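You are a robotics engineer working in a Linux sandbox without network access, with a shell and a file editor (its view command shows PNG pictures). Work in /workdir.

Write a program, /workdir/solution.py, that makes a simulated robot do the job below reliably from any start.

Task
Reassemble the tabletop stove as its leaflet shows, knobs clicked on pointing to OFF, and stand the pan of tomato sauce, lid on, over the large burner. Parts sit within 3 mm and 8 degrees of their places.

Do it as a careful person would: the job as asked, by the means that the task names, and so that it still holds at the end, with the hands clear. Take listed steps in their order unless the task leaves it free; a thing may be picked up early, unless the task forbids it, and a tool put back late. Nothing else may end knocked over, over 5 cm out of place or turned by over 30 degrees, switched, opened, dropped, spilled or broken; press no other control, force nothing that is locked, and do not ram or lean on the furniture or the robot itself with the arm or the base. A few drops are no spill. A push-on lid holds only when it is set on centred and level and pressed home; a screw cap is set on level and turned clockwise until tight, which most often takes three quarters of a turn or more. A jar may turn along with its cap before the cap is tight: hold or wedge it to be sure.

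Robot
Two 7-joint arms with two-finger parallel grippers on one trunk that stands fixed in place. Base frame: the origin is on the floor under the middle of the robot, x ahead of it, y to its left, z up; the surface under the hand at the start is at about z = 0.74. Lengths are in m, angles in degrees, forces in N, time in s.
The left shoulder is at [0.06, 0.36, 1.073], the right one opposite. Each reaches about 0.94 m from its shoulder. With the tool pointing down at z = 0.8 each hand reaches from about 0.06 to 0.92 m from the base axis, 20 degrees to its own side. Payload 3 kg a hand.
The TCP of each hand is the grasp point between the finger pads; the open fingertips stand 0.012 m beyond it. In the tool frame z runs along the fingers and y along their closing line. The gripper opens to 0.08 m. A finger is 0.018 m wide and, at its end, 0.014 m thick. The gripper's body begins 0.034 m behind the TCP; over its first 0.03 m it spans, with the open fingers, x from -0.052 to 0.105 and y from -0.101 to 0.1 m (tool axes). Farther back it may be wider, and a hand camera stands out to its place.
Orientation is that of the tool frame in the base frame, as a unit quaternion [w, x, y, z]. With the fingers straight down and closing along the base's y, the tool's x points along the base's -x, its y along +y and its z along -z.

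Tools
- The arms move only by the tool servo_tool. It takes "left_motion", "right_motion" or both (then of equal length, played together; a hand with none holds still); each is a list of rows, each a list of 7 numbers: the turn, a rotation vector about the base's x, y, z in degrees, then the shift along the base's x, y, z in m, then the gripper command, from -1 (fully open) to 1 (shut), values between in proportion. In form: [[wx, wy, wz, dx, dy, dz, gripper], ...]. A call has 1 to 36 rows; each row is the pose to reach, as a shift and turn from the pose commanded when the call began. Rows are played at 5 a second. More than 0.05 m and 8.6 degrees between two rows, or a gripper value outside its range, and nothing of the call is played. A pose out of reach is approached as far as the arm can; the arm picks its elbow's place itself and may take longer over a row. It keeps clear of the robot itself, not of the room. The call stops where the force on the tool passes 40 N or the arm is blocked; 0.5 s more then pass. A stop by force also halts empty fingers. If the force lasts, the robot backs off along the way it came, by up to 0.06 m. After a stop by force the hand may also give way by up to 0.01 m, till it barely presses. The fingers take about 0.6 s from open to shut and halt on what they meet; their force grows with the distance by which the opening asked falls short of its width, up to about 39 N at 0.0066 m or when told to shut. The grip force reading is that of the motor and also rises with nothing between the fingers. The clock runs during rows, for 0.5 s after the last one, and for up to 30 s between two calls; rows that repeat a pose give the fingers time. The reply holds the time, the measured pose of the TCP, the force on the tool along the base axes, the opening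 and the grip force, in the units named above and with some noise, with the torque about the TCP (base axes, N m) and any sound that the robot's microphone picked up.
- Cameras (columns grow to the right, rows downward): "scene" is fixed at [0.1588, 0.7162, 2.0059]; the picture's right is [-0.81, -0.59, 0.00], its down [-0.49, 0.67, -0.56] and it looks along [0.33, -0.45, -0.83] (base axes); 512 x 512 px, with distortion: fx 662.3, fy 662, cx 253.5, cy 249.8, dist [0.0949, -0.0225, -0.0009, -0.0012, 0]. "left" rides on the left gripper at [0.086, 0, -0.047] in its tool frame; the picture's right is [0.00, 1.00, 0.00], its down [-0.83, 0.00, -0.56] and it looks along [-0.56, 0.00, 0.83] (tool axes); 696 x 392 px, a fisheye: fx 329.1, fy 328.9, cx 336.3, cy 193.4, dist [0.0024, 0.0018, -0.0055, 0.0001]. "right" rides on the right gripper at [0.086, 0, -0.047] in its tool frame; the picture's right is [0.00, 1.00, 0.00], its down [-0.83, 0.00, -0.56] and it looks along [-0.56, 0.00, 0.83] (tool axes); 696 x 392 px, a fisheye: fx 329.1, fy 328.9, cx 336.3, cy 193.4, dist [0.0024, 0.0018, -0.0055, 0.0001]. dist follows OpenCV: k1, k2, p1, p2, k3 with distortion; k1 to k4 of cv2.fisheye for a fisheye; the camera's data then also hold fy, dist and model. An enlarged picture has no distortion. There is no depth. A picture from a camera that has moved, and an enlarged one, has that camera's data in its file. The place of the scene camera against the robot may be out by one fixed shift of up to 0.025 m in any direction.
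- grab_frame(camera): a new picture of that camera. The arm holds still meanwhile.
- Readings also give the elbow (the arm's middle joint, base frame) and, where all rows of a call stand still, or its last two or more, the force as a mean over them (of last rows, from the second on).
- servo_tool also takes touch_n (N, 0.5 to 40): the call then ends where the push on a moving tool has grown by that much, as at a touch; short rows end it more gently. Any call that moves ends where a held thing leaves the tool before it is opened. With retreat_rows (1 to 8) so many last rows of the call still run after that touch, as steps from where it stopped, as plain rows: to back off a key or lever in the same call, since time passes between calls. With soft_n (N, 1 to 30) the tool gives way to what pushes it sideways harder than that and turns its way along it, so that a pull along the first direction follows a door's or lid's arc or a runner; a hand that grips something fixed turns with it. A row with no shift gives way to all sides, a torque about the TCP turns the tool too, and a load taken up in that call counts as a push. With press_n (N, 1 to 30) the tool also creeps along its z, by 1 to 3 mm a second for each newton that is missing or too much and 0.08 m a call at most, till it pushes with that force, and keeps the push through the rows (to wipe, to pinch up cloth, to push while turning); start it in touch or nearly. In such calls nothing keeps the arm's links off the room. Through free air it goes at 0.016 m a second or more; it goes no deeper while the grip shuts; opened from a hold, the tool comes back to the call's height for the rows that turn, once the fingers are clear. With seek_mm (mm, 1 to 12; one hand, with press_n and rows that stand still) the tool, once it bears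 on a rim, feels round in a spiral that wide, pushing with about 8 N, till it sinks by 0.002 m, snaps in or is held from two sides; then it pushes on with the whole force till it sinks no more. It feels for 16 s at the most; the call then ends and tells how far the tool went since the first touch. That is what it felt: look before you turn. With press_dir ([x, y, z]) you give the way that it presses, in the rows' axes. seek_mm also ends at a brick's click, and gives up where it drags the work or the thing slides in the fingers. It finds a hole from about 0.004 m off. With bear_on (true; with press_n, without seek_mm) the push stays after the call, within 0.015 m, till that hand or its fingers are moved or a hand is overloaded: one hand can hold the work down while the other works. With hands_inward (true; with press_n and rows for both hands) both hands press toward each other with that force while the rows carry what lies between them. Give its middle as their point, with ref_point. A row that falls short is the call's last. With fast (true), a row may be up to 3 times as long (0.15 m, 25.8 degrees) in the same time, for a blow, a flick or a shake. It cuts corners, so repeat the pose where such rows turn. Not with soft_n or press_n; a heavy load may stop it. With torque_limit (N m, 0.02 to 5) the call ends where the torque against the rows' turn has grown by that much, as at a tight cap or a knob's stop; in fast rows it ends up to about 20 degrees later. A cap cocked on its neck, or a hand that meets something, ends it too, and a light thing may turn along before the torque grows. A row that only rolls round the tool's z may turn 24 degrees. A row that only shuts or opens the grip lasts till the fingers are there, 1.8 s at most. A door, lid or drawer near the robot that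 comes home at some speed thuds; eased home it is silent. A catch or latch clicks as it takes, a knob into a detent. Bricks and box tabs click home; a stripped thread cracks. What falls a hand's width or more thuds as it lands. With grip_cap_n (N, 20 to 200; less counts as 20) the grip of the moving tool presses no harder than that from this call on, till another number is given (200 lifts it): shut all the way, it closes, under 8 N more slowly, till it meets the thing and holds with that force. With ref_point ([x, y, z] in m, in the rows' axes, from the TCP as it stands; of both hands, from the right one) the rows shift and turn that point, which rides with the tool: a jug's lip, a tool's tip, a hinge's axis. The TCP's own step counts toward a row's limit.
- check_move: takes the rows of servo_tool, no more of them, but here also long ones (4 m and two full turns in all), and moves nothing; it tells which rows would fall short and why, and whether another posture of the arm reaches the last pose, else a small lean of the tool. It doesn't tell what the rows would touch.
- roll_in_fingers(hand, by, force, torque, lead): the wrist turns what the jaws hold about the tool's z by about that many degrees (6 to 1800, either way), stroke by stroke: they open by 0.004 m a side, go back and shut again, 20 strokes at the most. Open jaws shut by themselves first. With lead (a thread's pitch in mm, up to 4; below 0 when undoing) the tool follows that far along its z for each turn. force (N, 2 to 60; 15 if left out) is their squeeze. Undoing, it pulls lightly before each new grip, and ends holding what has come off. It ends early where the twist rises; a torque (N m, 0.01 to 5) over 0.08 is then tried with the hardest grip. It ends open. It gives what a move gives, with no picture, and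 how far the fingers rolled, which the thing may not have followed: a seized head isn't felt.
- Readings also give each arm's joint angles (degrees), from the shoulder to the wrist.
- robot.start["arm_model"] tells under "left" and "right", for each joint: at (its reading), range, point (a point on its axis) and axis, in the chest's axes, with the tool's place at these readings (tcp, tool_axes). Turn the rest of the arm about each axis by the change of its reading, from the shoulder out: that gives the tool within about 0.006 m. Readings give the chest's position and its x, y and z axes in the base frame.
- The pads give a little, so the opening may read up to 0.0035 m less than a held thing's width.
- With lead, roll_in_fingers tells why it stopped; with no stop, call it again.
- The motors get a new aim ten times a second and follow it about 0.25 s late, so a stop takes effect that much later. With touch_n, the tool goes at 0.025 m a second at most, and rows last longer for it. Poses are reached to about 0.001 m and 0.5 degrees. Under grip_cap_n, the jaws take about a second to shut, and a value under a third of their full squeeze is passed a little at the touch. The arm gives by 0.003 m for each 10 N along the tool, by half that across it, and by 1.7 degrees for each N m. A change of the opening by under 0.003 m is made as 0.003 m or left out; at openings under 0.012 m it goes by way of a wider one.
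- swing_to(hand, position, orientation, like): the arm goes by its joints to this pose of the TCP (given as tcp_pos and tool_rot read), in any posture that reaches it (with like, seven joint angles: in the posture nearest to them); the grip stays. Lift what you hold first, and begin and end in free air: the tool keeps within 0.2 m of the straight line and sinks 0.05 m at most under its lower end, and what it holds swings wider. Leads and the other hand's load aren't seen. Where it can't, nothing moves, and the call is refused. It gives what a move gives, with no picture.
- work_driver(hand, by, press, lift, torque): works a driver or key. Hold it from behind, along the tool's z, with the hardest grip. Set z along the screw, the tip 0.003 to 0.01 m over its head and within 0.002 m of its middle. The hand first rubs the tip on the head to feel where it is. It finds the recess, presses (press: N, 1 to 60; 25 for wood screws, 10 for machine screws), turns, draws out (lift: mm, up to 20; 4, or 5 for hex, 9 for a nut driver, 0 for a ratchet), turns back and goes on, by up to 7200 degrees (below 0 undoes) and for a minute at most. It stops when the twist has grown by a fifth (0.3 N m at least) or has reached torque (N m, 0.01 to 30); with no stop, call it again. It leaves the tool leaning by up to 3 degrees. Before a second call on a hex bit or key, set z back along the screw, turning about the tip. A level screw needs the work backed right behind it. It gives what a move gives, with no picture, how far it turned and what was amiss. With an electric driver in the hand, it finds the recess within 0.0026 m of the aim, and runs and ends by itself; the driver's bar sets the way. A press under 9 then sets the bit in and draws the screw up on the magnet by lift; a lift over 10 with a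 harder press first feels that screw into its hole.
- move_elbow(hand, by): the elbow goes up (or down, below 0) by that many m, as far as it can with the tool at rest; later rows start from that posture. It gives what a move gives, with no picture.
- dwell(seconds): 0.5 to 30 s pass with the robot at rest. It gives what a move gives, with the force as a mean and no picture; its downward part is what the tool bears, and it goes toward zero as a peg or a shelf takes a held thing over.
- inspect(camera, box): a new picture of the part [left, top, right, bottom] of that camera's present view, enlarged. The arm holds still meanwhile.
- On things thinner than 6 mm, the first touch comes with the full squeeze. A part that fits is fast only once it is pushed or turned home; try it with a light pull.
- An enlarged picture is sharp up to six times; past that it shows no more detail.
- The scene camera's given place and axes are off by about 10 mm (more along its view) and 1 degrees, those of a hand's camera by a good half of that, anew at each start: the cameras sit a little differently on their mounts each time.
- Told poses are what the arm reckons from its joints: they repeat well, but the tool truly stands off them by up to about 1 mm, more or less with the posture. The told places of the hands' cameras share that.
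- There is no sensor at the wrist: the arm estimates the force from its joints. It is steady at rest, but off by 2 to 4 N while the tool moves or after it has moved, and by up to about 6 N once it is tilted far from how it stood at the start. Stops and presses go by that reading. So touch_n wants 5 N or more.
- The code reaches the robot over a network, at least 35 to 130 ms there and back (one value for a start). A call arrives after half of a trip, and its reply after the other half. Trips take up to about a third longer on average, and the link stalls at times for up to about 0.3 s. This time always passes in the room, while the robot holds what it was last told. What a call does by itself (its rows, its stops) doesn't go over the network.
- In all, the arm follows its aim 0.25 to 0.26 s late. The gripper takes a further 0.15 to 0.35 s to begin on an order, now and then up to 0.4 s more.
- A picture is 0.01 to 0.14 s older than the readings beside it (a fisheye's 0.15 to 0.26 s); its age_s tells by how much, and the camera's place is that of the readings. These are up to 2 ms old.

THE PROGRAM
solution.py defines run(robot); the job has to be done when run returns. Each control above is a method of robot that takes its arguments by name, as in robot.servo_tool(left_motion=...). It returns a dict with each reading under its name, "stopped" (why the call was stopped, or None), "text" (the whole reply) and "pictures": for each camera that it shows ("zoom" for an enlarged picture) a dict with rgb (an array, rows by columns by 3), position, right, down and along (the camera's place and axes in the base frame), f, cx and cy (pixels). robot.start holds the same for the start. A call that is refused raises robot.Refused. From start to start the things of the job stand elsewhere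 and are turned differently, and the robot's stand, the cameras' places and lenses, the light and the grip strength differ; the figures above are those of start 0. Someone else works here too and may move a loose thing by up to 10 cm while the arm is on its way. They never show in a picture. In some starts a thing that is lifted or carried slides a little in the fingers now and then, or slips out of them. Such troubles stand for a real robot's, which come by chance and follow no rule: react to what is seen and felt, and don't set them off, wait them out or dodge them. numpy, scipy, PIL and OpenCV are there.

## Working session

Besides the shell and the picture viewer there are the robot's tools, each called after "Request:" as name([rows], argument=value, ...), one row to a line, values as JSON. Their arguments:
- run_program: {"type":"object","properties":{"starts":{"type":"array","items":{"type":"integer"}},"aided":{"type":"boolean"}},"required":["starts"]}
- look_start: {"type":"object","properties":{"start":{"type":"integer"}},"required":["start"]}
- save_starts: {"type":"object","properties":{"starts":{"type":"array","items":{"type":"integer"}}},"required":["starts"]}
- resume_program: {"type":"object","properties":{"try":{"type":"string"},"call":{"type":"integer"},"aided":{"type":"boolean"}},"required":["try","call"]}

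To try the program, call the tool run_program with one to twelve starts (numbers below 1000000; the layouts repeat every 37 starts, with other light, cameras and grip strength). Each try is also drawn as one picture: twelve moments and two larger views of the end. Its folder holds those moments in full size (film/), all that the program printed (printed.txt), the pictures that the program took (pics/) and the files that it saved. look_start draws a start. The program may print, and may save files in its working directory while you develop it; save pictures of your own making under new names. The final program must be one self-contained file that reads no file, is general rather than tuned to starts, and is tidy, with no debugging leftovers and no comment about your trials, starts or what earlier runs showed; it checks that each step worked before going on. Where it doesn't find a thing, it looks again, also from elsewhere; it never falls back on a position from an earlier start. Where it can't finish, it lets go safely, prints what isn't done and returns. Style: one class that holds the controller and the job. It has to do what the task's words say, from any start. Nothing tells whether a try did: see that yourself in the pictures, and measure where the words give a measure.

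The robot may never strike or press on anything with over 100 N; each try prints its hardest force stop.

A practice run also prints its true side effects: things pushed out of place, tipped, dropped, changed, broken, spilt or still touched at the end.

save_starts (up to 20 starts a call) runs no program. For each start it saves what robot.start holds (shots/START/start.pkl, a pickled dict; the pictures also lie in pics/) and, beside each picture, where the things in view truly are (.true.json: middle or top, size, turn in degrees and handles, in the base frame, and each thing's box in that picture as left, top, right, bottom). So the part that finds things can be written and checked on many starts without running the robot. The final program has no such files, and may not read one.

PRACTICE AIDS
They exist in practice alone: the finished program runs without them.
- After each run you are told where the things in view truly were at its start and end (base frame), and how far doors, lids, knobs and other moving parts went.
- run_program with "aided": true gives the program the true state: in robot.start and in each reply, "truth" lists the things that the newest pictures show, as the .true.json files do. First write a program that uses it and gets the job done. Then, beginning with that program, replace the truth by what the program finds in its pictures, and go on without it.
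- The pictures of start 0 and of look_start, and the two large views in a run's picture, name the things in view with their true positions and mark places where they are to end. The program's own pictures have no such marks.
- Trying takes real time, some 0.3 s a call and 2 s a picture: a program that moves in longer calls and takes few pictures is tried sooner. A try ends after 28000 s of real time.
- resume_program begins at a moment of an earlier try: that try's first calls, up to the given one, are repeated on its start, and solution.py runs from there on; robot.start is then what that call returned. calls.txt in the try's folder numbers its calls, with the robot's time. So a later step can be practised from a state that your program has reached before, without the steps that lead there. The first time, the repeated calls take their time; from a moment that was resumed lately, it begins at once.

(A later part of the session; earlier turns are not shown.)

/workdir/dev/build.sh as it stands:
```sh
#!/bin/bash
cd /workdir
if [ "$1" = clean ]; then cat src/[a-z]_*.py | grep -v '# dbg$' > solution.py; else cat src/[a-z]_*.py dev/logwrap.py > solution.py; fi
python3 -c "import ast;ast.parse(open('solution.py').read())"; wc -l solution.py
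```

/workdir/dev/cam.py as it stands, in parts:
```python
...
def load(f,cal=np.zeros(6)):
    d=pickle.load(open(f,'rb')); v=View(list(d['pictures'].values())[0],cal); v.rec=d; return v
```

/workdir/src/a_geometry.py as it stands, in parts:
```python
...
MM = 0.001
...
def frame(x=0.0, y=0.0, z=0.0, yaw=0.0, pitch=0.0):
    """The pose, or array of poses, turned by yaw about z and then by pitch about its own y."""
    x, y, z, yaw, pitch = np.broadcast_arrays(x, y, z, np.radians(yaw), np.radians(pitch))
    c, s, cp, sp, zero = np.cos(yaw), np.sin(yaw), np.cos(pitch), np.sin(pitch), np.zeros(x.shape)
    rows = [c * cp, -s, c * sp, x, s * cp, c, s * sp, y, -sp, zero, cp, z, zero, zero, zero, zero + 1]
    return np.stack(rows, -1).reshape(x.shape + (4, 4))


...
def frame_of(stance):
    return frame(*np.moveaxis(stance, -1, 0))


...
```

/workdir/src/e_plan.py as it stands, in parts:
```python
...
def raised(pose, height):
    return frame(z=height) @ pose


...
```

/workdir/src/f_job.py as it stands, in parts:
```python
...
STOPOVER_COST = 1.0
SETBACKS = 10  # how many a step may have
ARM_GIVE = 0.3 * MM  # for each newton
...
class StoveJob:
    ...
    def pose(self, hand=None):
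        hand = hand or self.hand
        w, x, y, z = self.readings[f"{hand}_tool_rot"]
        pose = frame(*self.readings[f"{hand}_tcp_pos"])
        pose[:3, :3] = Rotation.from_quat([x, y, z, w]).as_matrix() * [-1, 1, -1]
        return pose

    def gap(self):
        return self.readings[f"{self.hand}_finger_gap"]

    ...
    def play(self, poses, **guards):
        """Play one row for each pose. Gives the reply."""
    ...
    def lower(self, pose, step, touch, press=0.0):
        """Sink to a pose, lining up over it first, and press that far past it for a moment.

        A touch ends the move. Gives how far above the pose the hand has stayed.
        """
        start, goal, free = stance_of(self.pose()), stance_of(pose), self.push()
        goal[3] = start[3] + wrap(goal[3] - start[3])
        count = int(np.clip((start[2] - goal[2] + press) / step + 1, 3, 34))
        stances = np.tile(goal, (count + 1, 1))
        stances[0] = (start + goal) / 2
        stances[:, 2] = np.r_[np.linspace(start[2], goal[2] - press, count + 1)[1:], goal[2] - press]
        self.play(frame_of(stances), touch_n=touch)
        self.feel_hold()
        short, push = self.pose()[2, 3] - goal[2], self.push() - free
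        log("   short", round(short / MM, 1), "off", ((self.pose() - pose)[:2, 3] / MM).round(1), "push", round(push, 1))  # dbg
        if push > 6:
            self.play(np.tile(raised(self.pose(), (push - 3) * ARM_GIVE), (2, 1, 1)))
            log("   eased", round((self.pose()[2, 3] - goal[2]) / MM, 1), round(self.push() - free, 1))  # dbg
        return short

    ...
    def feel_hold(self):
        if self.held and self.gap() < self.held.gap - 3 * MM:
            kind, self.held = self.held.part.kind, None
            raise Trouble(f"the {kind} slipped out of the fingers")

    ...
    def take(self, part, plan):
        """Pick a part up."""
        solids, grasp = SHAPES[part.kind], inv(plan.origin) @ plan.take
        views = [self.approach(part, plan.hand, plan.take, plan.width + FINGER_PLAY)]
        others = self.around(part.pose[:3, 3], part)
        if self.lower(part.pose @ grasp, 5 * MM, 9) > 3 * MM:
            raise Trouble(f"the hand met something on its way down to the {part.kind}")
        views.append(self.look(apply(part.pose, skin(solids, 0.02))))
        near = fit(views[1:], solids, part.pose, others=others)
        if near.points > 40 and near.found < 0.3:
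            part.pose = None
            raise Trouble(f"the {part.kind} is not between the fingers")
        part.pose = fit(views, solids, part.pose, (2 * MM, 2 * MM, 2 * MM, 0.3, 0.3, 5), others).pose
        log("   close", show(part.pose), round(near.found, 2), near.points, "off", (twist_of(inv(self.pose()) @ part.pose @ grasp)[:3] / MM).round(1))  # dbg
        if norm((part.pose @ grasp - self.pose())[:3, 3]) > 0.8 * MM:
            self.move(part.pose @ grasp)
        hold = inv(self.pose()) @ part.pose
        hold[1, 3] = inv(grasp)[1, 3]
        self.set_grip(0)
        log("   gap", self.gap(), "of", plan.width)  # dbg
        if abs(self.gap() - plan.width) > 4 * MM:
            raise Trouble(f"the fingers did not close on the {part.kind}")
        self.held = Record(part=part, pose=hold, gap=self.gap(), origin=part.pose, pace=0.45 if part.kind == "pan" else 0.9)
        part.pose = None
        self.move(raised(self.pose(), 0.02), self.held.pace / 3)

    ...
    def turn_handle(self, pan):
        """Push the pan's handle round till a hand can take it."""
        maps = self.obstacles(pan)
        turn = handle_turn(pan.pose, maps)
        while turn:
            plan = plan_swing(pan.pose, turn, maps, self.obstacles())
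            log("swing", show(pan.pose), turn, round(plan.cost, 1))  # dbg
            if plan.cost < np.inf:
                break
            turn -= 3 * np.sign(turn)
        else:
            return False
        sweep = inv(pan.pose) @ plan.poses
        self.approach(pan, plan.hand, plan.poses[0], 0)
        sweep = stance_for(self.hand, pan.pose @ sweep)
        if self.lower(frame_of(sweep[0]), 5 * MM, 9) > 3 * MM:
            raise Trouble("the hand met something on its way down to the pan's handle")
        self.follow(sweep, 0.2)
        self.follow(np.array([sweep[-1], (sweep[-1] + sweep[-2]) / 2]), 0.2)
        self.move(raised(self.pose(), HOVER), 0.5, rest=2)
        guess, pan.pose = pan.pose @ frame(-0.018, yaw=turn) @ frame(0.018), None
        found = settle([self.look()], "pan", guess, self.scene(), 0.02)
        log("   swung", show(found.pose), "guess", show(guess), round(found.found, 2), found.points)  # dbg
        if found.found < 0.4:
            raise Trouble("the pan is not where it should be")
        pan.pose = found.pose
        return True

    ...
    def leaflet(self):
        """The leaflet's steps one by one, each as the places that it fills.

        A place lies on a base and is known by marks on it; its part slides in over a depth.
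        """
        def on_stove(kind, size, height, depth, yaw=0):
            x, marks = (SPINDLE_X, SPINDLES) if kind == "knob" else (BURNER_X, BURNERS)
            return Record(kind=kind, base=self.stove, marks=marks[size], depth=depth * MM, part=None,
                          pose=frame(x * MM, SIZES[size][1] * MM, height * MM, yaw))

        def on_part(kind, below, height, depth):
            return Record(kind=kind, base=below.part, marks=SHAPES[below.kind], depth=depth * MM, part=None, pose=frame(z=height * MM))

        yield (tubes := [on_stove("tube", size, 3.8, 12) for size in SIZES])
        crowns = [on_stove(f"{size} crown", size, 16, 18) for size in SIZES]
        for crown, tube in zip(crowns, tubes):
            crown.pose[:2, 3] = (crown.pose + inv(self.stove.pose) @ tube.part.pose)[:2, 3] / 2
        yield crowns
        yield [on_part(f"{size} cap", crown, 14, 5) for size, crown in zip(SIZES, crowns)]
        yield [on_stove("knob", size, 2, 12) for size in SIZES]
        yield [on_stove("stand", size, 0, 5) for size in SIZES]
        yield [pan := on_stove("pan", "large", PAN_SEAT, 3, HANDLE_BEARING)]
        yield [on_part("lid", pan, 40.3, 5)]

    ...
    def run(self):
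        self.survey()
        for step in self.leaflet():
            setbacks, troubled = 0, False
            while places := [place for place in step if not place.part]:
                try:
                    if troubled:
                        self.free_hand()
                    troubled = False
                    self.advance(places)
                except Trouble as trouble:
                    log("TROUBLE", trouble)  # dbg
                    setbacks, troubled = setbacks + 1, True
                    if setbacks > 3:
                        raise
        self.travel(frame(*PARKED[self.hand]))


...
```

Request:
run_program(starts=[1,4,16,7], aided=true)

```text
start 1: the program ran to its end; ended at 697 s after 383 calls; force stops 0; side effects: none; picture: runs/013_start1/film.png
truly, at the start (base frame, m): tabletop stove middle [0.587, -0.126, 0.779], turned -90.0 degrees; mixer tube middle [0.737, 0.037, 0.755], turned -78.0 degrees; large burner crown middle [0.714, 0.334, 0.749], turned -74.0 degrees; large flame cap middle [0.788, -0.137, 0.745], turned -103.0 degrees; pan stand middle [0.611, 0.186, 0.766], turned -84.0 degrees; mixer tube middle [0.782, 0.076, 0.755], turned -111.0 degrees; medium burner crown middle [0.905, 0.33, 0.749], turned -125.0 degrees; medium flame cap middle [0.77, -0.238, 0.745], turned -71.0 degrees; pan stand middle [0.833, 0.191, 0.766], turned -69.0 degrees; mixer tube middle [0.825, -0.066, 0.755], turned -92.0 degrees; small burner crown middle [0.739, 0.434, 0.749], turned -54.0 degrees; small flame cap middle [0.794, -0.308, 0.745], turned -90.0 degrees; pan stand middle [0.568, 0.349, 0.766], turned -88.0 degrees; small sauce pan middle [0.881, -0.492, 0.762], turned -107.0 degrees; pan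 lid middle [0.684, -0.444, 0.759], turned -92.0 degrees; control knob middle [0.552, -0.39, 0.752], turned -47.0 degrees
truly, at the end (base frame, m): tabletop stove middle [0.587, -0.126, 0.779], turned -90.0 degrees; large burner crown middle [0.61, 0.018, 0.815], turned -89.0 degrees; large flame cap middle [0.615, 0.018, 0.826], turned -112.0 degrees; pan stand middle [0.617, -0.271, 0.816], turned -89.0 degrees; medium burner crown middle [0.61, -0.126, 0.815], turned -90.0 degrees; medium flame cap middle [0.615, -0.125, 0.826], turned -50.0 degrees; pan stand middle [0.613, 0.019, 0.816], turned 0.0 degrees; small burner crown middle [0.612, -0.272, 0.815], turned -89.0 degrees; small flame cap middle [0.617, -0.271, 0.826], turned -99.0 degrees; pan stand middle [0.615, -0.126, 0.816], turned -90.0 degrees; small sauce pan middle [0.595, 0.069, 0.864], turned 111.0 degrees; pan lid middle [0.615, 0.018, 0.9], turned -91.0 degrees; control knob middle [0.512, 0.018, 0.805], turned -90.0 degrees; control knob middle [0.513, -0.127, 0.805], turned -90.0 degrees; control knob middle [0.514, -0.272, 0.805], turned -89.0 degrees; jar lid middle [0.57, 0.603, 0.747], turned -90.0 degrees

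start 4: the program ran to its end; ended at 782 s after 414 calls; force stops 0; side effects: none; picture: runs/013_start4/film.png
truly, at the start (base frame, m): tabletop stove middle [0.587, -0.103, 0.779], turned -97.0 degrees; mixer tube middle [0.751, -0.023, 0.755], turned -124.0 degrees; large burner crown middle [0.726, 0.343, 0.749], turned -70.0 degrees; large flame cap middle [0.818, -0.077, 0.745], turned -98.0 degrees; pan stand middle [0.556, 0.216, 0.766], turned -88.0 degrees; mixer tube middle [0.748, 0.105, 0.755], turned -114.0 degrees; medium burner crown middle [0.857, 0.343, 0.749], turned -111.0 degrees; medium flame cap middle [0.832, -0.192, 0.745], turned -87.0 degrees; pan stand middle [0.785, 0.207, 0.766], turned -87.0 degrees; mixer tube middle [0.778, 0.055, 0.755], turned -84.0 degrees; small burner crown middle [0.715, 0.446, 0.749], turned -34.0 degrees; small flame cap middle [0.801, -0.267, 0.745], turned -127.0 degrees; pan stand middle [0.583, 0.385, 0.766], turned -109.0 degrees; small sauce pan middle [0.884, -0.512, 0.762], turned -90.0 degrees; pan lid middle [0.68, -0.469, 0.759], turned -83.0 degrees; control knob middle [0.497, -0.381, 0.752], turned -65.0 degrees
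truly, at the end (base frame, m): tabletop stove middle [0.587, -0.103, 0.779], turned -97.0 degrees; large burner crown middle [0.629, 0.038, 0.815], turned -98.0 degrees; large flame cap middle [0.632, 0.037, 0.826], turned -95.0 degrees; pan stand middle [0.614, -0.107, 0.816], turned -97.0 degrees; medium burner crown middle [0.611, -0.107, 0.815], turned -98.0 degrees; medium flame cap middle [0.616, -0.107, 0.826], turned -134.0 degrees; pan stand middle [0.597, -0.251, 0.816], turned -98.0 degrees; small burner crown middle [0.593, -0.25, 0.815], turned -97.0 degrees; small flame cap middle [0.598, -0.25, 0.826], turned -134.0 degrees; pan stand middle [0.633, 0.037, 0.816], turned -98.0 degrees; small sauce pan middle [0.622, 0.091, 0.864], turned 103.0 degrees; pan lid middle [0.634, 0.038, 0.9], turned -80.0 degrees; control knob middle [0.532, 0.05, 0.805], turned -98.0 degrees; control knob middle [0.496, -0.238, 0.805], turned -97.0 degrees; control knob middle [0.514, -0.094, 0.805], turned -97.0 degrees; jar lid middle [0.57, 0.603, 0.747], turned -90.0 degrees

start 16: the program ran to its end; ended at 730 s after 383 calls; force stops 0; side effects: none; picture: runs/013_start16/film.png
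truly, at the start (base frame, m): tabletop stove middle [0.607, -0.108, 0.779], turned -85.0 degrees; mixer tube middle [0.816, 0.077, 0.755], turned -88.0 degrees; large burner crown middle [0.696, 0.347, 0.749], turned -77.0 degrees; large flame cap middle [0.795, -0.098, 0.745], turned -85.0 degrees; pan stand middle [0.57, 0.211, 0.766], turned -84.0 degrees; mixer tube middle [0.83, 0.033, 0.755], turned -61.0 degrees; medium burner crown middle [0.929, 0.266, 0.749], turned -135.0 degrees; medium flame cap middle [0.825, -0.183, 0.745], turned -94.0 degrees; pan stand middle [0.757, 0.218, 0.766], turned -82.0 degrees; mixer tube middle [0.779, -0.039, 0.755], turned -60.0 degrees; small burner crown middle [0.9, 0.38, 0.749], turned 2.0 degrees; small flame cap middle [0.784, -0.27, 0.745], turned -81.0 degrees; pan stand middle [0.553, 0.393, 0.766], turned -69.0 degrees; small sauce pan middle [0.867, -0.479, 0.762], turned -102.0 degrees; pan lid middle [0.677, -0.455, 0.759], turned -95.0 degrees; control knob middle [0.484, -0.383, 0.752], turned -101.0 degrees
truly, at the end (base frame, m): tabletop stove middle [0.607, -0.108, 0.779], turned -85.0 degrees; large burner crown middle [0.618, 0.039, 0.815], turned -85.0 degrees; large flame cap middle [0.622, 0.04, 0.826], turned -129.0 degrees; pan stand middle [0.65, -0.249, 0.816], turned -85.0 degrees; medium burner crown middle [0.631, -0.106, 0.815], turned -84.0 degrees; medium flame cap middle [0.636, -0.105, 0.826], turned -68.0 degrees; pan stand middle [0.621, 0.039, 0.816], turned -85.0 degrees; small burner crown middle [0.645, -0.251, 0.815], turned -85.0 degrees; small flame cap middle [0.65, -0.25, 0.826], turned -105.0 degrees; pan stand middle [0.635, -0.106, 0.816], turned -85.0 degrees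; small sauce pan middle [0.598, 0.088, 0.864], turned 115.0 degrees; pan lid middle [0.621, 0.039, 0.9], turned -100.0 degrees; control knob middle [0.534, -0.115, 0.805], turned -85.0 degrees; control knob middle [0.548, -0.259, 0.805], turned -85.0 degrees; control knob middle [0.52, 0.029, 0.805], turned -85.0 degrees; jar lid middle [0.57, 0.603, 0.747], turned -90.0 degrees

start 7: the program ran to its end; ended at 351 s after 173 calls; force stops 0; side effects: none; picture: runs/013_start7/film.png
truly, at the start (base frame, m): tabletop stove middle [0.636, -0.102, 0.779], turned -96.0 degrees; mixer tube middle [0.791, 0.09, 0.755], turned -115.0 degrees; large burner crown middle [0.726, 0.336, 0.749], turned -78.0 degrees; large flame cap middle [0.813, -0.079, 0.745], turned -82.0 degrees; pan stand middle [0.574, 0.211, 0.766], turned -90.0 degrees; mixer tube middle [0.8, 0.016, 0.755], turned -72.0 degrees; medium burner crown middle [0.891, 0.279, 0.749], turned -102.0 degrees; medium flame cap middle [0.812, -0.201, 0.745], turned -93.0 degrees; pan stand middle [0.729, 0.216, 0.766], turned -95.0 degrees; mixer tube middle [0.786, -0.019, 0.755], turned -89.0 degrees; small burner crown middle [0.813, 0.373, 0.749], turned -28.0 degrees; small flame cap middle [0.818, -0.297, 0.745], turned -75.0 degrees; pan stand middle [0.544, 0.396, 0.766], turned -62.0 degrees; small sauce pan middle [0.85, -0.487, 0.762], turned -100.0 degrees; pan lid middle [0.677, -0.45, 0.759], turned -90.0 degrees; control knob middle [0.468, -0.361, 0.752], turned -71.0 degrees
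truly, at the end (base frame, m): tabletop stove middle [0.636, -0.102, 0.779], turned -96.0 degrees; large burner crown middle [0.674, 0.041, 0.815], turned -95.0 degrees; large flame cap middle [0.813, -0.079, 0.745], turned -82.0 degrees; pan stand middle [0.574, 0.211, 0.766], turned -90.0 degrees; mixer tube middle [0.65, -0.249, 0.809], turned -118.0 degrees; medium burner crown middle [0.66, -0.104, 0.815], turned -96.0 degrees; medium flame cap middle [0.812, -0.201, 0.745], turned -93.0 degrees; pan stand middle [0.729, 0.216, 0.766], turned -95.0 degrees; small burner crown middle [0.835, 0.35, 0.749], turned -35.0 degrees; small flame cap middle [0.818, -0.297, 0.745], turned -75.0 degrees; pan stand middle [0.544, 0.396, 0.766], turned -62.0 degrees; small sauce pan middle [0.85, -0.487, 0.762], turned -100.0 degrees; pan lid middle [0.677, -0.45, 0.759], turned -90.0 degrees; control knob middle [0.468, -0.361, 0.752], turned -71.0 degrees; control knob middle [0.557, -0.443, 0.752], turned -138.0 degrees; control knob middle [0.532, -0.535, 0.752], turned -32.0 degrees
~~~~^^^^^^^^^^^^^^^^^^^^^^^^^^^^^^^^^^^^^^^^^^^
  File "solution.py", line 832, in follow
    self.feel_hold()
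    ~~~~~~~~~~~~~~^^
  File "solution.py", line 882, in feel_hold
    raise Trouble(f"the {kind} slipped out of the fingers")
<run_path>.Trouble: the small crown slipped out of the fingers
```

```bash
cd /workdir && grep -v "found \|above\|close\|  gap" runs/013_start7/dbg.txt | tail -n +22 | cut -c1-150 | head -70
```

```text
[78]    CHECK tube [ 0.2  0.2 -0. ] [0.4 0.1 0. ] 0.84 61
[78] 178s tube [800.7  15.4 740.    0.    0. ] -> place left [170.  16.] [  0.648  -0.248   0.823 134.248  16.029] 2.4
[85]    short -0.6 off [-0.  -0.3] push -0.4
[91]    hold [-0.1 -0.2 -0.1] [ 0.  -0.2  0.1] 0.94 49
[91]    base [ 2.  -0.7 -0.4] 0.8 255
[93]    hold [-0.1 -0.   0. ] [0.  0.1 0. ] 0.91 49
[93]    base [-0.  -0.1 -0. ] 0.77 409
[94]    ! stopped in row 10 (left hand): the force on the tool changed by as much as was asked; the commanded pose now lies on the row's line, as far 
[94]    short 12.0 off [0.6 0.6] push 2.4
[96]    short -0.1 off [ 0.  -0.1] push 1.9
[100]    base [-0.3  0.2  0.3] 0.76 245
[100]    CHECK tube [-0.   0.2  0.1] [ 0.2  0.3 -0. ] 0.9 61
[100] 222s large crown [730.8 335.9 740.   12.5   0. ] -> place left [63.  4.] [ 0.679  0.04   0.821 44.45   4.023] 1.3
[105]    short 0.7 off [-0.   0.4] push 0.7
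[110] 247s large crown [730.9 336.7 739.4  12.4   0. ] -> place left [62.  4.] [ 0.679  0.04   0.821 44.45   4.023] 1.3
[112]    gone large crown 348 0.22
[112] TROUBLE something has been moved
[117] 255s large crown [748.8 428.2 740.   -4.3   0. ] -> place left [-54.   4.] [  0.679   0.039   0.821 -55.55    3.969] 1.3
[120]    short -0.3 off [-0.4  0. ] push -0.5
[126]    hold [-0.  -0.2 -0. ] [-0. -0. -0.] 0.72 313
[126]    base [-0.6 -0.  -0.1] 0.81 247
[128]    hold [-0. -0.  0.] [0.  0.1 0.2] 0.7 312
[128]    base [ 0.1 -0.1 -0.1] 0.78 449
[129]    short 0.2 off [0.5 0.5] push 3.3
[133]    base [ 0.1 -0.2  0.3] 0.74 138
[133]    CHECK large crown [ 0.3  0.4 -0.1] [-0.1  0.1  0.2] 0.66 312
[133] 287s medium crown [895.4 278.  740.  -12.2   0. ] -> place left [-172.   20.] [   0.66    -0.106    0.823 -165.628   19.999] 3.4
[137]    short -0.5 off [-0.1 -0.2] push 0.5
[143]    ! stopped in row 6 (left hand): the held thing left the tool; the commanded pose is now the measured one thud
[143] TROUBLE the medium crown slipped out of the fingers
[148] 311s medium crown [855.2 210.3 740.   -1.6   0. ] -> place left [178.  12.] [  0.661  -0.105   0.822 174.372  12.012] 2.9
[151]    short -0.3 off [ 0.1 -0.5] push 0.6
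[157]    hold [ 0.  -0.2 -0.1] [-0.   0.   0.2] 0.73 237
[157]    base [ 0.9  0.2 -0.2] 0.82 174
[159]    hold [ 0.  0. -0.] [-0. -0.  0.] 0.67 237
[159]    base [-0.1  0.1 -0.1] 0.78 309
[160]    short -0.0 off [0.6 0. ] push 2.6
[164]    base [0.  0.1 0.3] 0.71 132
[164]    CHECK medium crown [ 0.6  0.1 -0.1] [-0.1  0.   0.4] 0.72 249
[164] 337s small crown [815.6 376.7 740.   61.3   0. ] -> place left [-129.   20.] [  0.647  -0.248   0.823 164.414  20.015] 4.3
[168]    short -0.5 off [-0.4  0.2] push 1.2
[173]    ! stopped in row 3 (left hand): the held thing left the tool; the commanded pose is now the measured one None
[173] TROUBLE the small crown slipped out of the fingers
Traceback (most recent call last):
  File "solution.py", line 1313, in run
    _run(Logged())
    ~~~~^^^^^^^^^^
  File "solution.py", line 1285, in run
    StoveJob(robot).run()
    ~~~~~~~~~~~~~~~~~~~^^
  File "solution.py", line 1275, in run
    self.advance(places)
    ~~~~~~~~~~~~^^^^^^^^
  File "solution.py", line 1262, in advance
    self.put(place, plan.target)
    ~~~~~~~~^^^^^^^^^^^^^^^^^^^^
  File "solution.py", line 1122, in put
    self.travel(raised(self.hand_for(target), place.depth + 0.04), self.held.pace, rest=2)
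    ~~~~~~~~~~~^^^^^^^^^^^^^^^^^^^^^^^^^^^^^^^^^^^^^^^^^^^^^^^^^^^^^^^^^^^^^^^^^^^^^^^^^^^
  File "solution.py", line 853, in travel
    self.follow(leg, pace, rest if leg is legs[-1] else 0)
    ~~~~~~~~~~~^^^^^^^^^^^^^^^^^^^^^^^^^^^^^^^^^^^^^^^^^^^
  File "solution.py", line 832, in follow
    self.feel_hold()
    ~~~~~~~~~~~~~~^^
  File "solution.py", line 882, in feel_hold
    raise Trouble(f"the {kind} slipped out of the fingers")
<run_path>.Trouble: the small crown slipped out of the fingers
```

```bash
cd /workdir && sed -n '/cap \[.*->/,$p' runs/013_start1/dbg.txt | grep -v "above\|close\|  gap" | cut -c1-130
```

```text
[168] 334s small cap [ 794.2 -308.2  740.    -0.     0. ] -> place right [-30.  -0.] [  0.616  -0.272   0.834 -39.454   0.207] 1.3
[172]    short 0.7 off [0.1 0.2] push -0.4
[178]    hold [-0.2 -0.1  1.2] [0.3 0.  0. ] 0.85 60
[178]    base [ 0.1 -0.   0.5] 0.64 228
[180]    hold [-0.1  0.   0.1] [-0.1  0.1 -0. ] 0.74 60
[180]    base [ 0.  -0.  -0.1] 0.59 342
[181]    short 0.7 off [0.5 0.4] push 2.9
[185]    base [-0.3 -0.1 -0. ] 0.73 89
[185]    CHECK small cap [0.4 0.2 0.6] [-0.  -0.2  0. ] 0.92 74
[185] 356s medium cap [ 770.3 -238.2  740.    -0.     0. ] -> place right [20.  8.] [ 0.614 -0.126  0.835 40.532  8.032] 1.3
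[189]    short -0.2 off [0.  0.7] push 1.8
[196]    hold [ 0.  -0.2  0.8] [0.1 0.  0.1] 0.91 82
[196]    base [ 0.6 -0.3  0.2] 0.65 210
[198]    hold [ 0.  0. -0.] [-0.  -0.2 -0. ] 0.8 82
[198]    base [ 0.1 -0.   0. ] 0.63 322
[199]    short 0.7 off [-0.2  0.7] push 3.7
[203]    base [-0.1  0.3  0.1] 0.71 90
[203]    CHECK medium cap [0.1 0.4 0.7] [-0.1  0.1  0. ] 0.95 90
[203] 380s large cap [ 787.9 -137.7  740.    -0.     0. ] -> place right [-40.   8.] [  0.614   0.018   0.835 -48.966   8.214] 1.4
[207]    short 0.4 off [0.2 0.2] push -1.0
[213]    hold [-0.1 -0.1  0.2] [-0.   0.2  0. ] 0.87 99
[213]    base [ 0.9 -0.5 -0.1] 0.73 201
[215]    hold [-0. -0.  0.] [0.  0.  0.1] 0.84 98
[215]    base [ 0.1 -0.  -0.5] 0.69 312
[216]    short 1.8 off [0.7 0.5] push 6.3
[217]    eased 1.8 4.4
[221]    base [-0.5  0.   0.2] 0.73 98
[221]    CHECK large cap [ 0.1 -0.3  1.1] [-0.2 -0.3 -0. ] 0.93 107
[221] 405s knob [ 566.8 -452.2  740.   -13.5    0. ] -> place right [-13.  -0.] [ 0.512 -0.128  0.818  0.631  0.012] 1.4
[225]    short 0.6 off [-0.4  0.1] push 0.5
[231]    hold [ 0.  -0.1 -0. ] [ 0.  -1.1 -0.2] 0.85 69
[231]    base [0.4 0.2 0.4] 0.74 100
[233]    hold [-0.1 -0.   0.2] [-0.1  0.3  0.3] 0.86 69
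[233]    base [ 0.  -0.  -0.1] 0.8 156
[234]    short 0.8 off [0.6 0.3] push 3.2
[235]    ! stopped in row 7 (right hand): the force on the tool changed by as much as was asked; the commanded pose now lies on th
[235]    short -0.3 off [0.1 0.2] push -2.9
[239]    base [-0.1  0.1 -0. ] 0.97 40
[239]    CHECK knob [ 0.  -0.  -0.2] [-0.  -0.8 -0.2] 0.79 108
[239] 433s knob [ 482.8 -459.9  740.    69.5    0. ] -> place right [69. -0.] [ 0.514 -0.272  0.818  0.465  0.013] 1.5
[243]    short 0.2 off [-0.3 -0.4] push 0.0
[249]    hold [-0.1 -0.2  0.1] [ 0.6 -0.8  0.3] 0.83 69
[249]    base [0.  0.3 0. ] 0.8 100
[251]    hold [-0.2 -0.   0. ] [-0.1 -0.2 -0.1] 0.85 69
[251]    base [ 0.1  0.  -0.3] 0.83 148
[252]    short 1.2 off [0.6 0.1] push 5.9
[253]    ! stopped in row 7 (right hand): the force on the tool changed by as much as was asked; the commanded pose now lies on th
[253]    short 0.1 off [-0.3 -0.4] push -5.3
[257]    base [-0.3  0.1  0.3] 0.97 40
[257]    CHECK knob [-0.2 -0.   0.1] [ 0.  -0.6  0.7] 0.82 108
[257] 461s knob [ 552.6 -390.   740.    41.2    0. ] -> place right [41. -0.] [0.512 0.018 0.818 0.448 0.012] 1.5
[261]    short 0.6 off [0.2 0.3] push 2.0
[268]    hold [ 0.1 -0.1 -0.4] [0.3 0.7 0.3] 0.84 70
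[268]    base [-0.1 -0.3  0.4] 0.77 100
[270]    hold [-0.6 -0.   0.5] [ 0.  -0.6 -0. ] 0.87 70
[270]    base [ 0.   0.1 -0.2] 0.77 161
[271]    short 0.8 off [0.4 0.4] push 4.5
[272]    ! None snap
[272]    short -0.5 off [0.1 0.1] push 17.7
[273]    eased -0.5 8.5
[275]    miss [-0.4 -1.  -6.1] [ 0.1  0.2 -0.3]
[277]    base [-0.1  0.2  0.1] 0.97 40
[277]    CHECK knob [ 0.   0.1 -0. ] [-0.1 -0.7  0. ] 0.78 106
[277] 490s stand [610.8 185.7 740.    6.    0. ] -> place right [-39.  -0.] [  0.587  -0.244   0.843 -44.622   0.003] 0.9
[280]    short -0.0 off [-0.6 -0.3] push 0.4
[287]    hold [-0.2  0.2 -0.1] [-0.1 -0.  -0. ] 0.89 285
[287]    base [ 0.6  0.1 -0.5] 0.73 117
[289]    hold [0.  0.1 0. ] [-0.  0. -0.] 0.91 284
[289]    base [-0.1  0.   0.1] 0.76 200
[290]    short 0.2 off [ 0.6 -0.1] push 2.3
[294]    base [-0.2  0.4  0. ] 0.67 103
[294]    CHECK stand [ 0.8 -0.2  0.3] [0.1 0.1 0.2] 0.83 398
[294] 515s stand [567.3 348.7 740.    2.5   0. ] -> place left [48. -0.] [ 0.587 -0.155  0.843 45.385  0.001] 1.1
[298]    short 0.7 off [-0.4  0.6] push -0.6
[305]    hold [ 0.  -0.   0.4] [0.  0.1 0. ] 0.85 304
[305]    base [-0.3 -0.5 -0.4] 0.66 97
[307]    hold [-0.  0. -0.] [-0. -0. -0.] 0.85 304
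[307]    base [-0.1  0.1  0.3] 0.66 199
[308]    short -0.1 off [ 0.3 -0. ] push 1.5
[312]    base [ 0.2  0.3 -0.3] 0.71 112
[312]    CHECK stand [ 0.3 -0.3  0.3] [-0.  -0.1 -0.1] 0.85 388
[312] 544s stand [832.8 190.3 740.   20.8   0. ] -> place left [-24.  -8.] [ 0.584 -0.011  0.844 45.428 -8.003] 1.7
[315]    short 0.6 off [ 0.6 -0.1] push 0.8
[323]    hold [-0.1 -0.2  0.2] [0.  0.1 0.1] 0.87 347
[323]    base [-0.4 -0.2 -0.1] 0.74 78
[325]    hold [-0. -0.  0.] [ 0. -0.  0.] 0.85 347
[325]    base [-0.1 -0.   0.3] 0.62 184
[326]    short 0.1 off [-0.3 -0.6] push 4.3
[330]    base [ 0.2  0.2 -0.1] 0.71 114
[330]    CHECK stand [-0.3  0.3  0.1] [ 0.1  0.  -0.2] 0.85 379
[330] swing [ 897.8 -440.   740.  -107.     0. ] -18 1.6
[336]    short -0.1 off [ 0.2 -0.3] push 1.6
[340]    swung [ 898.2 -441.3  740.  -127.4    0.1] guess [ 891.4 -437.2  740.3 -125.2    0. ] 0.77 408
[340] 597s pan [ 898.2 -441.3  740.  -127.4    0.1] -> place right [-127.   33.] [  0.579   0.111   0.873 110.432  33.001] 2.1
[343]    base [ 0.4 -0.3  0.1] 0.85 108
[348]    short 1.7 off [-0.1 -0.5] push 3.6
[358]    hold [ 1.1  0.5 -0.1] [-0.4  0.  -0.1] 0.8 154
[358]    base [-0. -0.  0.] 0.0 0
[360]    hold [ 0.1  0.1 -0.1] [-0.   0.1  0. ] 0.79 154
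[360]    base [-0. -0.  0.] 0.0 0
[361]    short -0.1 off [ 0.2 -0.2] push 1.4
[365]    base [-0. -0.  0.] 0.0 0
[365]    CHECK pan [-0.2 -0.5  0.2] [ 0.2 -0.4  0.4] 0.83 297
[365] 663s lid [ 685.1 -444.6  740.    -0.     0. ] -> place right [-0.  4.] [0.616 0.018 0.918 0.775 4.303] 0.8
[369]    short 0.6 off [0.  0.1] push 0.5
[375]    hold [ 0.1  0.  -0.2] [-0.2  0.  -0.1] 0.8 165
[375]    base [ 0.1 -0.7  0.2] 0.84 225
[377]    hold [-0.1 -0.1 -0.1] [ 0.  -0.   0.1] 0.83 145
[377]    base [ 0.   0.  -0.1] 0.73 336
[378]    short -0.7 off [ 0.6 -0.2] push 0.9
[382]    base [ 1.2 -0.3 -1. ] 0.77 142
[382]    CHECK lid [-0.1 -0.3 -0.4] [-0.2 -0.4  0. ] 0.87 268
```

```bash
cd /workdir && sed -n '/222s large/,/255s large/p' runs/013_start7/dbg.txt | cut -c1-160; cat > dev/trace.py <<'EOF'
import pickle,sys,numpy as np
st,log=pickle.load(open(sys.argv[1]+'/log.pkl','rb')); a,b=int(sys.argv[2]),int(sys.argv[3]); name=sys.argv[4] if len(sys.argv)>4 else '@'
for i in range(a,b+1):
    n,kw,r=log[i-1]; h=[k[:-7] for k in kw if k.endswith('_motion')]
    if h:
        h=h[0]; print(i,r['time_s'],h[0],len(kw[h+'_motion']),np.round(np.array(kw[h+'_motion'][-1][3:6])*1000).astype(int).tolist(),r[h+'_tcp_pos'],'gap',r[h+'_finger_gap'],r[h+'_grip_force'],'Fz',r[h+'_contact_force'][2],(r['stopped'] or '')[:60],r.get('heard',''))
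    else: print(i,n,[(t['centre'],t['yaw'],t['tilt']) for t in r.get('truth',[]) if name in t['name']])
EOF
python3 dev/trace.py runs/013_start7 104 112 "large burner"; python3 dev/trace.py runs/013_start7 138 148 "medium burner";  python3 dev/trace.py runs/013_start7 169 173 "small burner"; grep -h "TROUBLE\|CHECK\|miss\|swung" runs/013_start{4,16}/dbg.txt | cut -c1-110
```

```text
[100] 222s large crown [730.8 335.9 740.   12.5   0. ] -> place left [63.  4.] [ 0.679  0.04   0.821 44.45   4.023] 1.3
[104]    above [730.9 336.6 739.4  12.3   0. ] 0.71 348
[105]    short 0.7 off [-0.   0.4] push 0.7
[106]    close [730.9 336.7 739.4  12.4   0. ] 0.37 324 off [-0.3 -0.2 -0.7]
[107]    gap 0.0 of 0.06
[107] TROUBLE the fingers did not close on the large crown
[110] 247s large crown [730.9 336.7 739.4  12.4   0. ] -> place left [62.  4.] [ 0.679  0.04   0.821 44.45   4.023] 1.3
[112]    gone large crown 348 0.22
[112] TROUBLE something has been moved
[117] found large crown [748.8 428.2 739.7  -4.3   0. ] 0.73 0.41
[117] 255s large crown [748.8 428.2 740.   -4.3   0. ] -> place left [-54.   4.] [  0.679   0.039   0.821 -55.55    3.969] 1.3
104 grab_frame [([0.726, 0.336, 0.749], -78.0, 0)]
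105 240.3 l 16 [0, 1, -70] [0.7313, 0.3378, 0.7547] gap 0.068 0.0 Fz 1.6  
106 inspect [([0.744, 0.429, 0.749], -95.0, 0)]
107 242.7 l 3 [0, 0, 0] [0.7313, 0.3377, 0.7548] gap 0.0 22.6 Fz 1.6  
108 244.3 l 3 [0, 0, 0] [0.7313, 0.3377, 0.7548] gap 0.008 0.0 Fz 1.6  
109 245.5 l 3 [0, 0, 20] [0.7316, 0.338, 0.774] gap 0.008 0.1 Fz 0.7  
110 246.9 l 4 [0, 0, 50] [0.7314, 0.3383, 0.8241] gap 0.008 0.1 Fz 1.1  
111 249.0 l 3 [0, -1, 0] [0.7315, 0.3368, 0.8239] gap 0.0675 0.1 Fz 1.8  
112 grab_frame [([0.744, 0.429, 0.749], -95.0, 0)]
138 inspect [([0.891, 0.279, 0.749], -102.0, 0)]
139 299.2 l 1 [0, 0, 1] [0.892, 0.2778, 0.7566] gap 0.0584 0.1 Fz 1.3  
140 300.9 l 3 [0, 0, 0] [0.892, 0.2781, 0.7565] gap 0.0493 28.6 Fz 0.5  
141 301.9 l 2 [0, 0, 20] [0.8919, 0.2779, 0.7758] gap 0.0493 28.8 Fz -0.3  
142 303.2 l 3 [0, 0, 78] [0.8924, 0.2778, 0.854] gap 0.0493 28.6 Fz 0.1  
143 305.0 l 17 [-233, -384, 27] [0.8219, 0.1631, 0.8621] gap 0.0 23.2 Fz 1.2 stopped in row 6 (left hand): the held thing left the tool;  thud
144 306.4 l 3 [0, 0, 0] [0.822, 0.1636, 0.862] gap 0.008 0.1 Fz 0.9  
145 307.6 l 3 [0, 0, 20] [0.8218, 0.1629, 0.8818] gap 0.008 0.1 Fz 1.2  
146 309.0 l 4 [0, 0, 50] [0.8212, 0.1631, 0.9322] gap 0.008 0.0 Fz 0.5  
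147 310.8 l 3 [0, 0, 0] [0.8216, 0.1635, 0.9322] gap 0.08 0.1 Fz 0.3  
148 grab_frame [([0.851, 0.21, 0.749], -91.0, 0)]
169 inspect [([0.813, 0.373, 0.749], -28.0, 0)]
170 347.2 l 1 [0, 0, 1] [0.8127, 0.3743, 0.7566] gap 0.0484 0.0 Fz 1.0  
171 348.8 l 3 [0, 0, 0] [0.8132, 0.3744, 0.7566] gap 0.0387 29.3 Fz -0.2  
172 349.8 l 2 [0, 0, 20] [0.8132, 0.374, 0.7766] gap 0.0387 28.6 Fz -0.7  
173 351.2 l 3 [0, 0, 78] [0.8128, 0.3741, 0.8541] gap 0.0287 0.1 Fz -0.2 stopped in row 3 (left hand): the held thing left the tool;  
[57]    CHECK tube [0.2 0.2 0.1] [-0.2  0.2  0. ] 0.9 61
[75]    CHECK tube [ 0.5 -0.1  0. ] [ 0.  -0.1  0. ] 0.85 61
[101]    CHECK tube [ 0.  -0.1 -0. ] [ 0.2 -0.5 -0. ] 0.89 61
[120]    CHECK large crown [ 0.1 -0.4 -0. ] [ 0.   0.3 -0.2] 0.68 314
[137]    CHECK medium crown [ 0.5 -0.6  0.1] [-0.1  0.1 -0.4] 0.69 270
[146] TROUBLE the small crown slipped out of the fingers
[167]    CHECK small crown [0.5 0.2 0.1] [-0.2  0.2  0.2] 0.65 231
[185]    CHECK small cap [0.1 0.6 0.5] [0.9 0.5 0. ] 0.85 74
[203]    CHECK medium cap [-0.1  0.4  0.9] [0.7 0.8 0. ] 0.89 90
[221]    CHECK large cap [-0.5 -0.2  0.1] [-0.3  1.2 -0. ] 0.94 106
[243]    CHECK knob [ 0.1 -0.4 -0.1] [-0.4 -0.4 -0. ] 0.77 114
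[261]    CHECK knob [-0.1  0.1 -0.1] [ 0.2  0.4 -0.6] 0.78 114
[282]    CHECK knob [-0.4  0.1 -0.2] [0.3 0.2 0.2] 0.76 113
[299]    CHECK stand [-1.1 -0.7  0.4] [-0.3  1.  -0.2] 0.87 469
[317]    CHECK stand [-0.5 -0.3  0.4] [-0.   0.  -0.1] 0.88 401
[335]    CHECK stand [0.  0.  0.3] [ 0.  -0.  -0.1] 0.83 384
[346]    swung [ 883.5 -458.2  737.8 -134.2    0.1] guess [ 871.8 -452.1  738.  -132.1    0.1] 0.81 350
[383]    CHECK pan [ 0.2 -0.5  0.3] [ 0.1 -0.2  0.2] 0.85 291
[392] TROUBLE the lid slipped out of the fingers
[413]    CHECK lid [-0.5  0.3 -0.2] [ 0.5  0.8 -0. ] 0.87 279
[58]    CHECK tube [ 0.2 -0.4 -0. ] [ 0.1 -0.1 -0. ] 0.87 61
[79]    CHECK tube [ 0.6 -0.1  0. ] [-0.2 -0.6  0. ] 0.85 61
[99]    CHECK tube [ 0.2  0.4 -0. ] [ 0.   0.2 -0. ] 0.93 61
[117]    CHECK large crown [ 0.4 -0.2 -0. ] [ 0.1  0.  -0.2] 0.65 314
[134]    CHECK medium crown [ 0.1 -0.  -0.1] [-0.1  0.   0.7] 0.82 257
[168]    CHECK small crown [ 0.4 -0.6  0.1] [ 0.   0.1 -0.1] 0.71 229
[186]    CHECK small cap [-0.1  0.2  0.7] [-0.2 -0.2 -0. ] 0.9 74
[206]    CHECK large cap [-0.2  0.2  0.9] [-0.1 -0.1 -0. ] 0.94 106
[223]    CHECK medium cap [0.6 0.1 0.6] [ 0.4 -1.   0. ] 0.92 91
[241]    CHECK knob [-0.3  0.2 -0.1] [ 0.1  0.5 -0.2] 0.79 107
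[260]    CHECK knob [-0.2 -0.1 -0. ] [0.  0.6 0.1] 0.8 107
[279]    CHECK knob [-0.3 -0.1  0. ] [ 0.1 -0.6 -0. ] 0.78 107
[296]    CHECK stand [1.1 0.2 0.3] [-0.1  0.1  0.4] 0.85 406
[314]    CHECK stand [-0.6 -0.1  0.4] [-0.   0.   0.1] 0.84 469
[331]    CHECK stand [-0.5  0.3  0.3] [ 0.   0.  -0.2] 0.82 462
[341]    swung [ 879.7 -426.   740.  -121.6    0.1] guess [ 873.3 -423.4  740.  -120.     0. ] 0.79 424
[365]    CHECK pan [ 0.6  0.1 -0.1] [ 0.3  0.1 -0.3] 0.84 340
[382]    CHECK lid [-0.4  0.4 -0.6] [ 0.2 -0.2  0. ] 0.9 281
```

```bash
cd /workdir && python3 - <<'EOF'
p='src/f_job.py'; s=open(p).read()
def rep(a,b):
    global s
    assert s.count(a)==1,(a,s.count(a)); s=s.replace(a,b)
rep('''        self.play(frame_of(stances), touch_n=touch)
        self.feel_hold()
''','''        touched = self.play(frame_of(stances), touch_n=touch)["stopped"]
        self.feel_hold()
''')
rep('''        if push > 6:
            self.play(np.tile(raised(self.pose(), (push - 3) * ARM_GIVE), (2, 1, 1)))
''','''        if not touched and short + press > 2 * MM:
            self.play(np.tile(raised(self.pose(), short + press - 0.5 * MM), (2, 1, 1)))
''')
rep('near.found < 0.3:','near.found < 0.5:')
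rep('crown, 14, 5)','crown, 15, 4)')
rep('"stand", size, 0, 5)','"stand", size, 0.3, 5)')
rep('pan, 40.3, 5)','pan, 39.8, 5)')
rep('pan.pose @ frame(-0.018, yaw=turn) @ frame(0.018), None','pan.pose @ frame(yaw=turn), None')
rep('if setbacks > 3:','if setbacks > SETBACKS:')
rep('SETBACKS = 10','SETBACKS = 6')
rep('''        if self.held and self.gap() < self.held.gap - 3 * MM:
''','''        if self.held and (self.gap() < self.held.gap - 3 * MM or "left the tool" in str(self.readings["stopped"])):
''')
open(p,'w').write(s)
EOF
dev/build.sh
cat > dev/sum.py <<'EOF'
import sys,re,pickle,glob,numpy as np
for d in sys.argv[1:]:
    L=open(d+'/dbg.txt').read().split('\n'); st,log=pickle.load(open(d+'/log.pkl','rb'))
    ch=[l for l in L if 'CHECK' in l]
    v=[[float(x) for x in re.findall(r'-?\d+\.?\d*',l.split('CHECK')[1])] for l in ch]
    print('==',d,len(log),'calls; checks',len(ch),'max xy',max([round(np.hypot(*x[:2]),1) for x in v],default=0),'min found',min([x[6] for x in v],default=0),'jams',sum('short' in l and 3<float(l.split('short')[1].split()[0]) for l in L),'seeks',sum('seek_mm' in kw for _,kw,_ in log))
    for k,l in enumerate(L):
        if 'TROUBLE' in l or 'Error' in l or 'miss' in l: 
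            i=int(l[1:].split(']')[0]) if l[0]=='[' else 0; x=''
            if 'slipped' in l:
                n,kw,r=log[i-1]; h=[q[:-7] for q in kw if q.endswith('_motion')][0]; x=f"at {np.round(r[h+'_tcp_pos'],2)} {r.get('heard','')}"
            print('  ',l[:110],x)
        if l.split(']')[-1].startswith(' found') and int(l[1:].split(']')[0])>50: print('     ',l[:90])
        if 'hold' in l and '[' in l[5:]:
            x=[float(x) for x in re.findall(r'-?\d+\.?\d*',l.split('hold')[1])]
            if np.abs(x[:3]).max()>1.6 or np.abs(x[3:6]).max()>2.5 or x[6]<0.55: print('     ',l[:90])
EOF
```

```text
1319 solution.py
```

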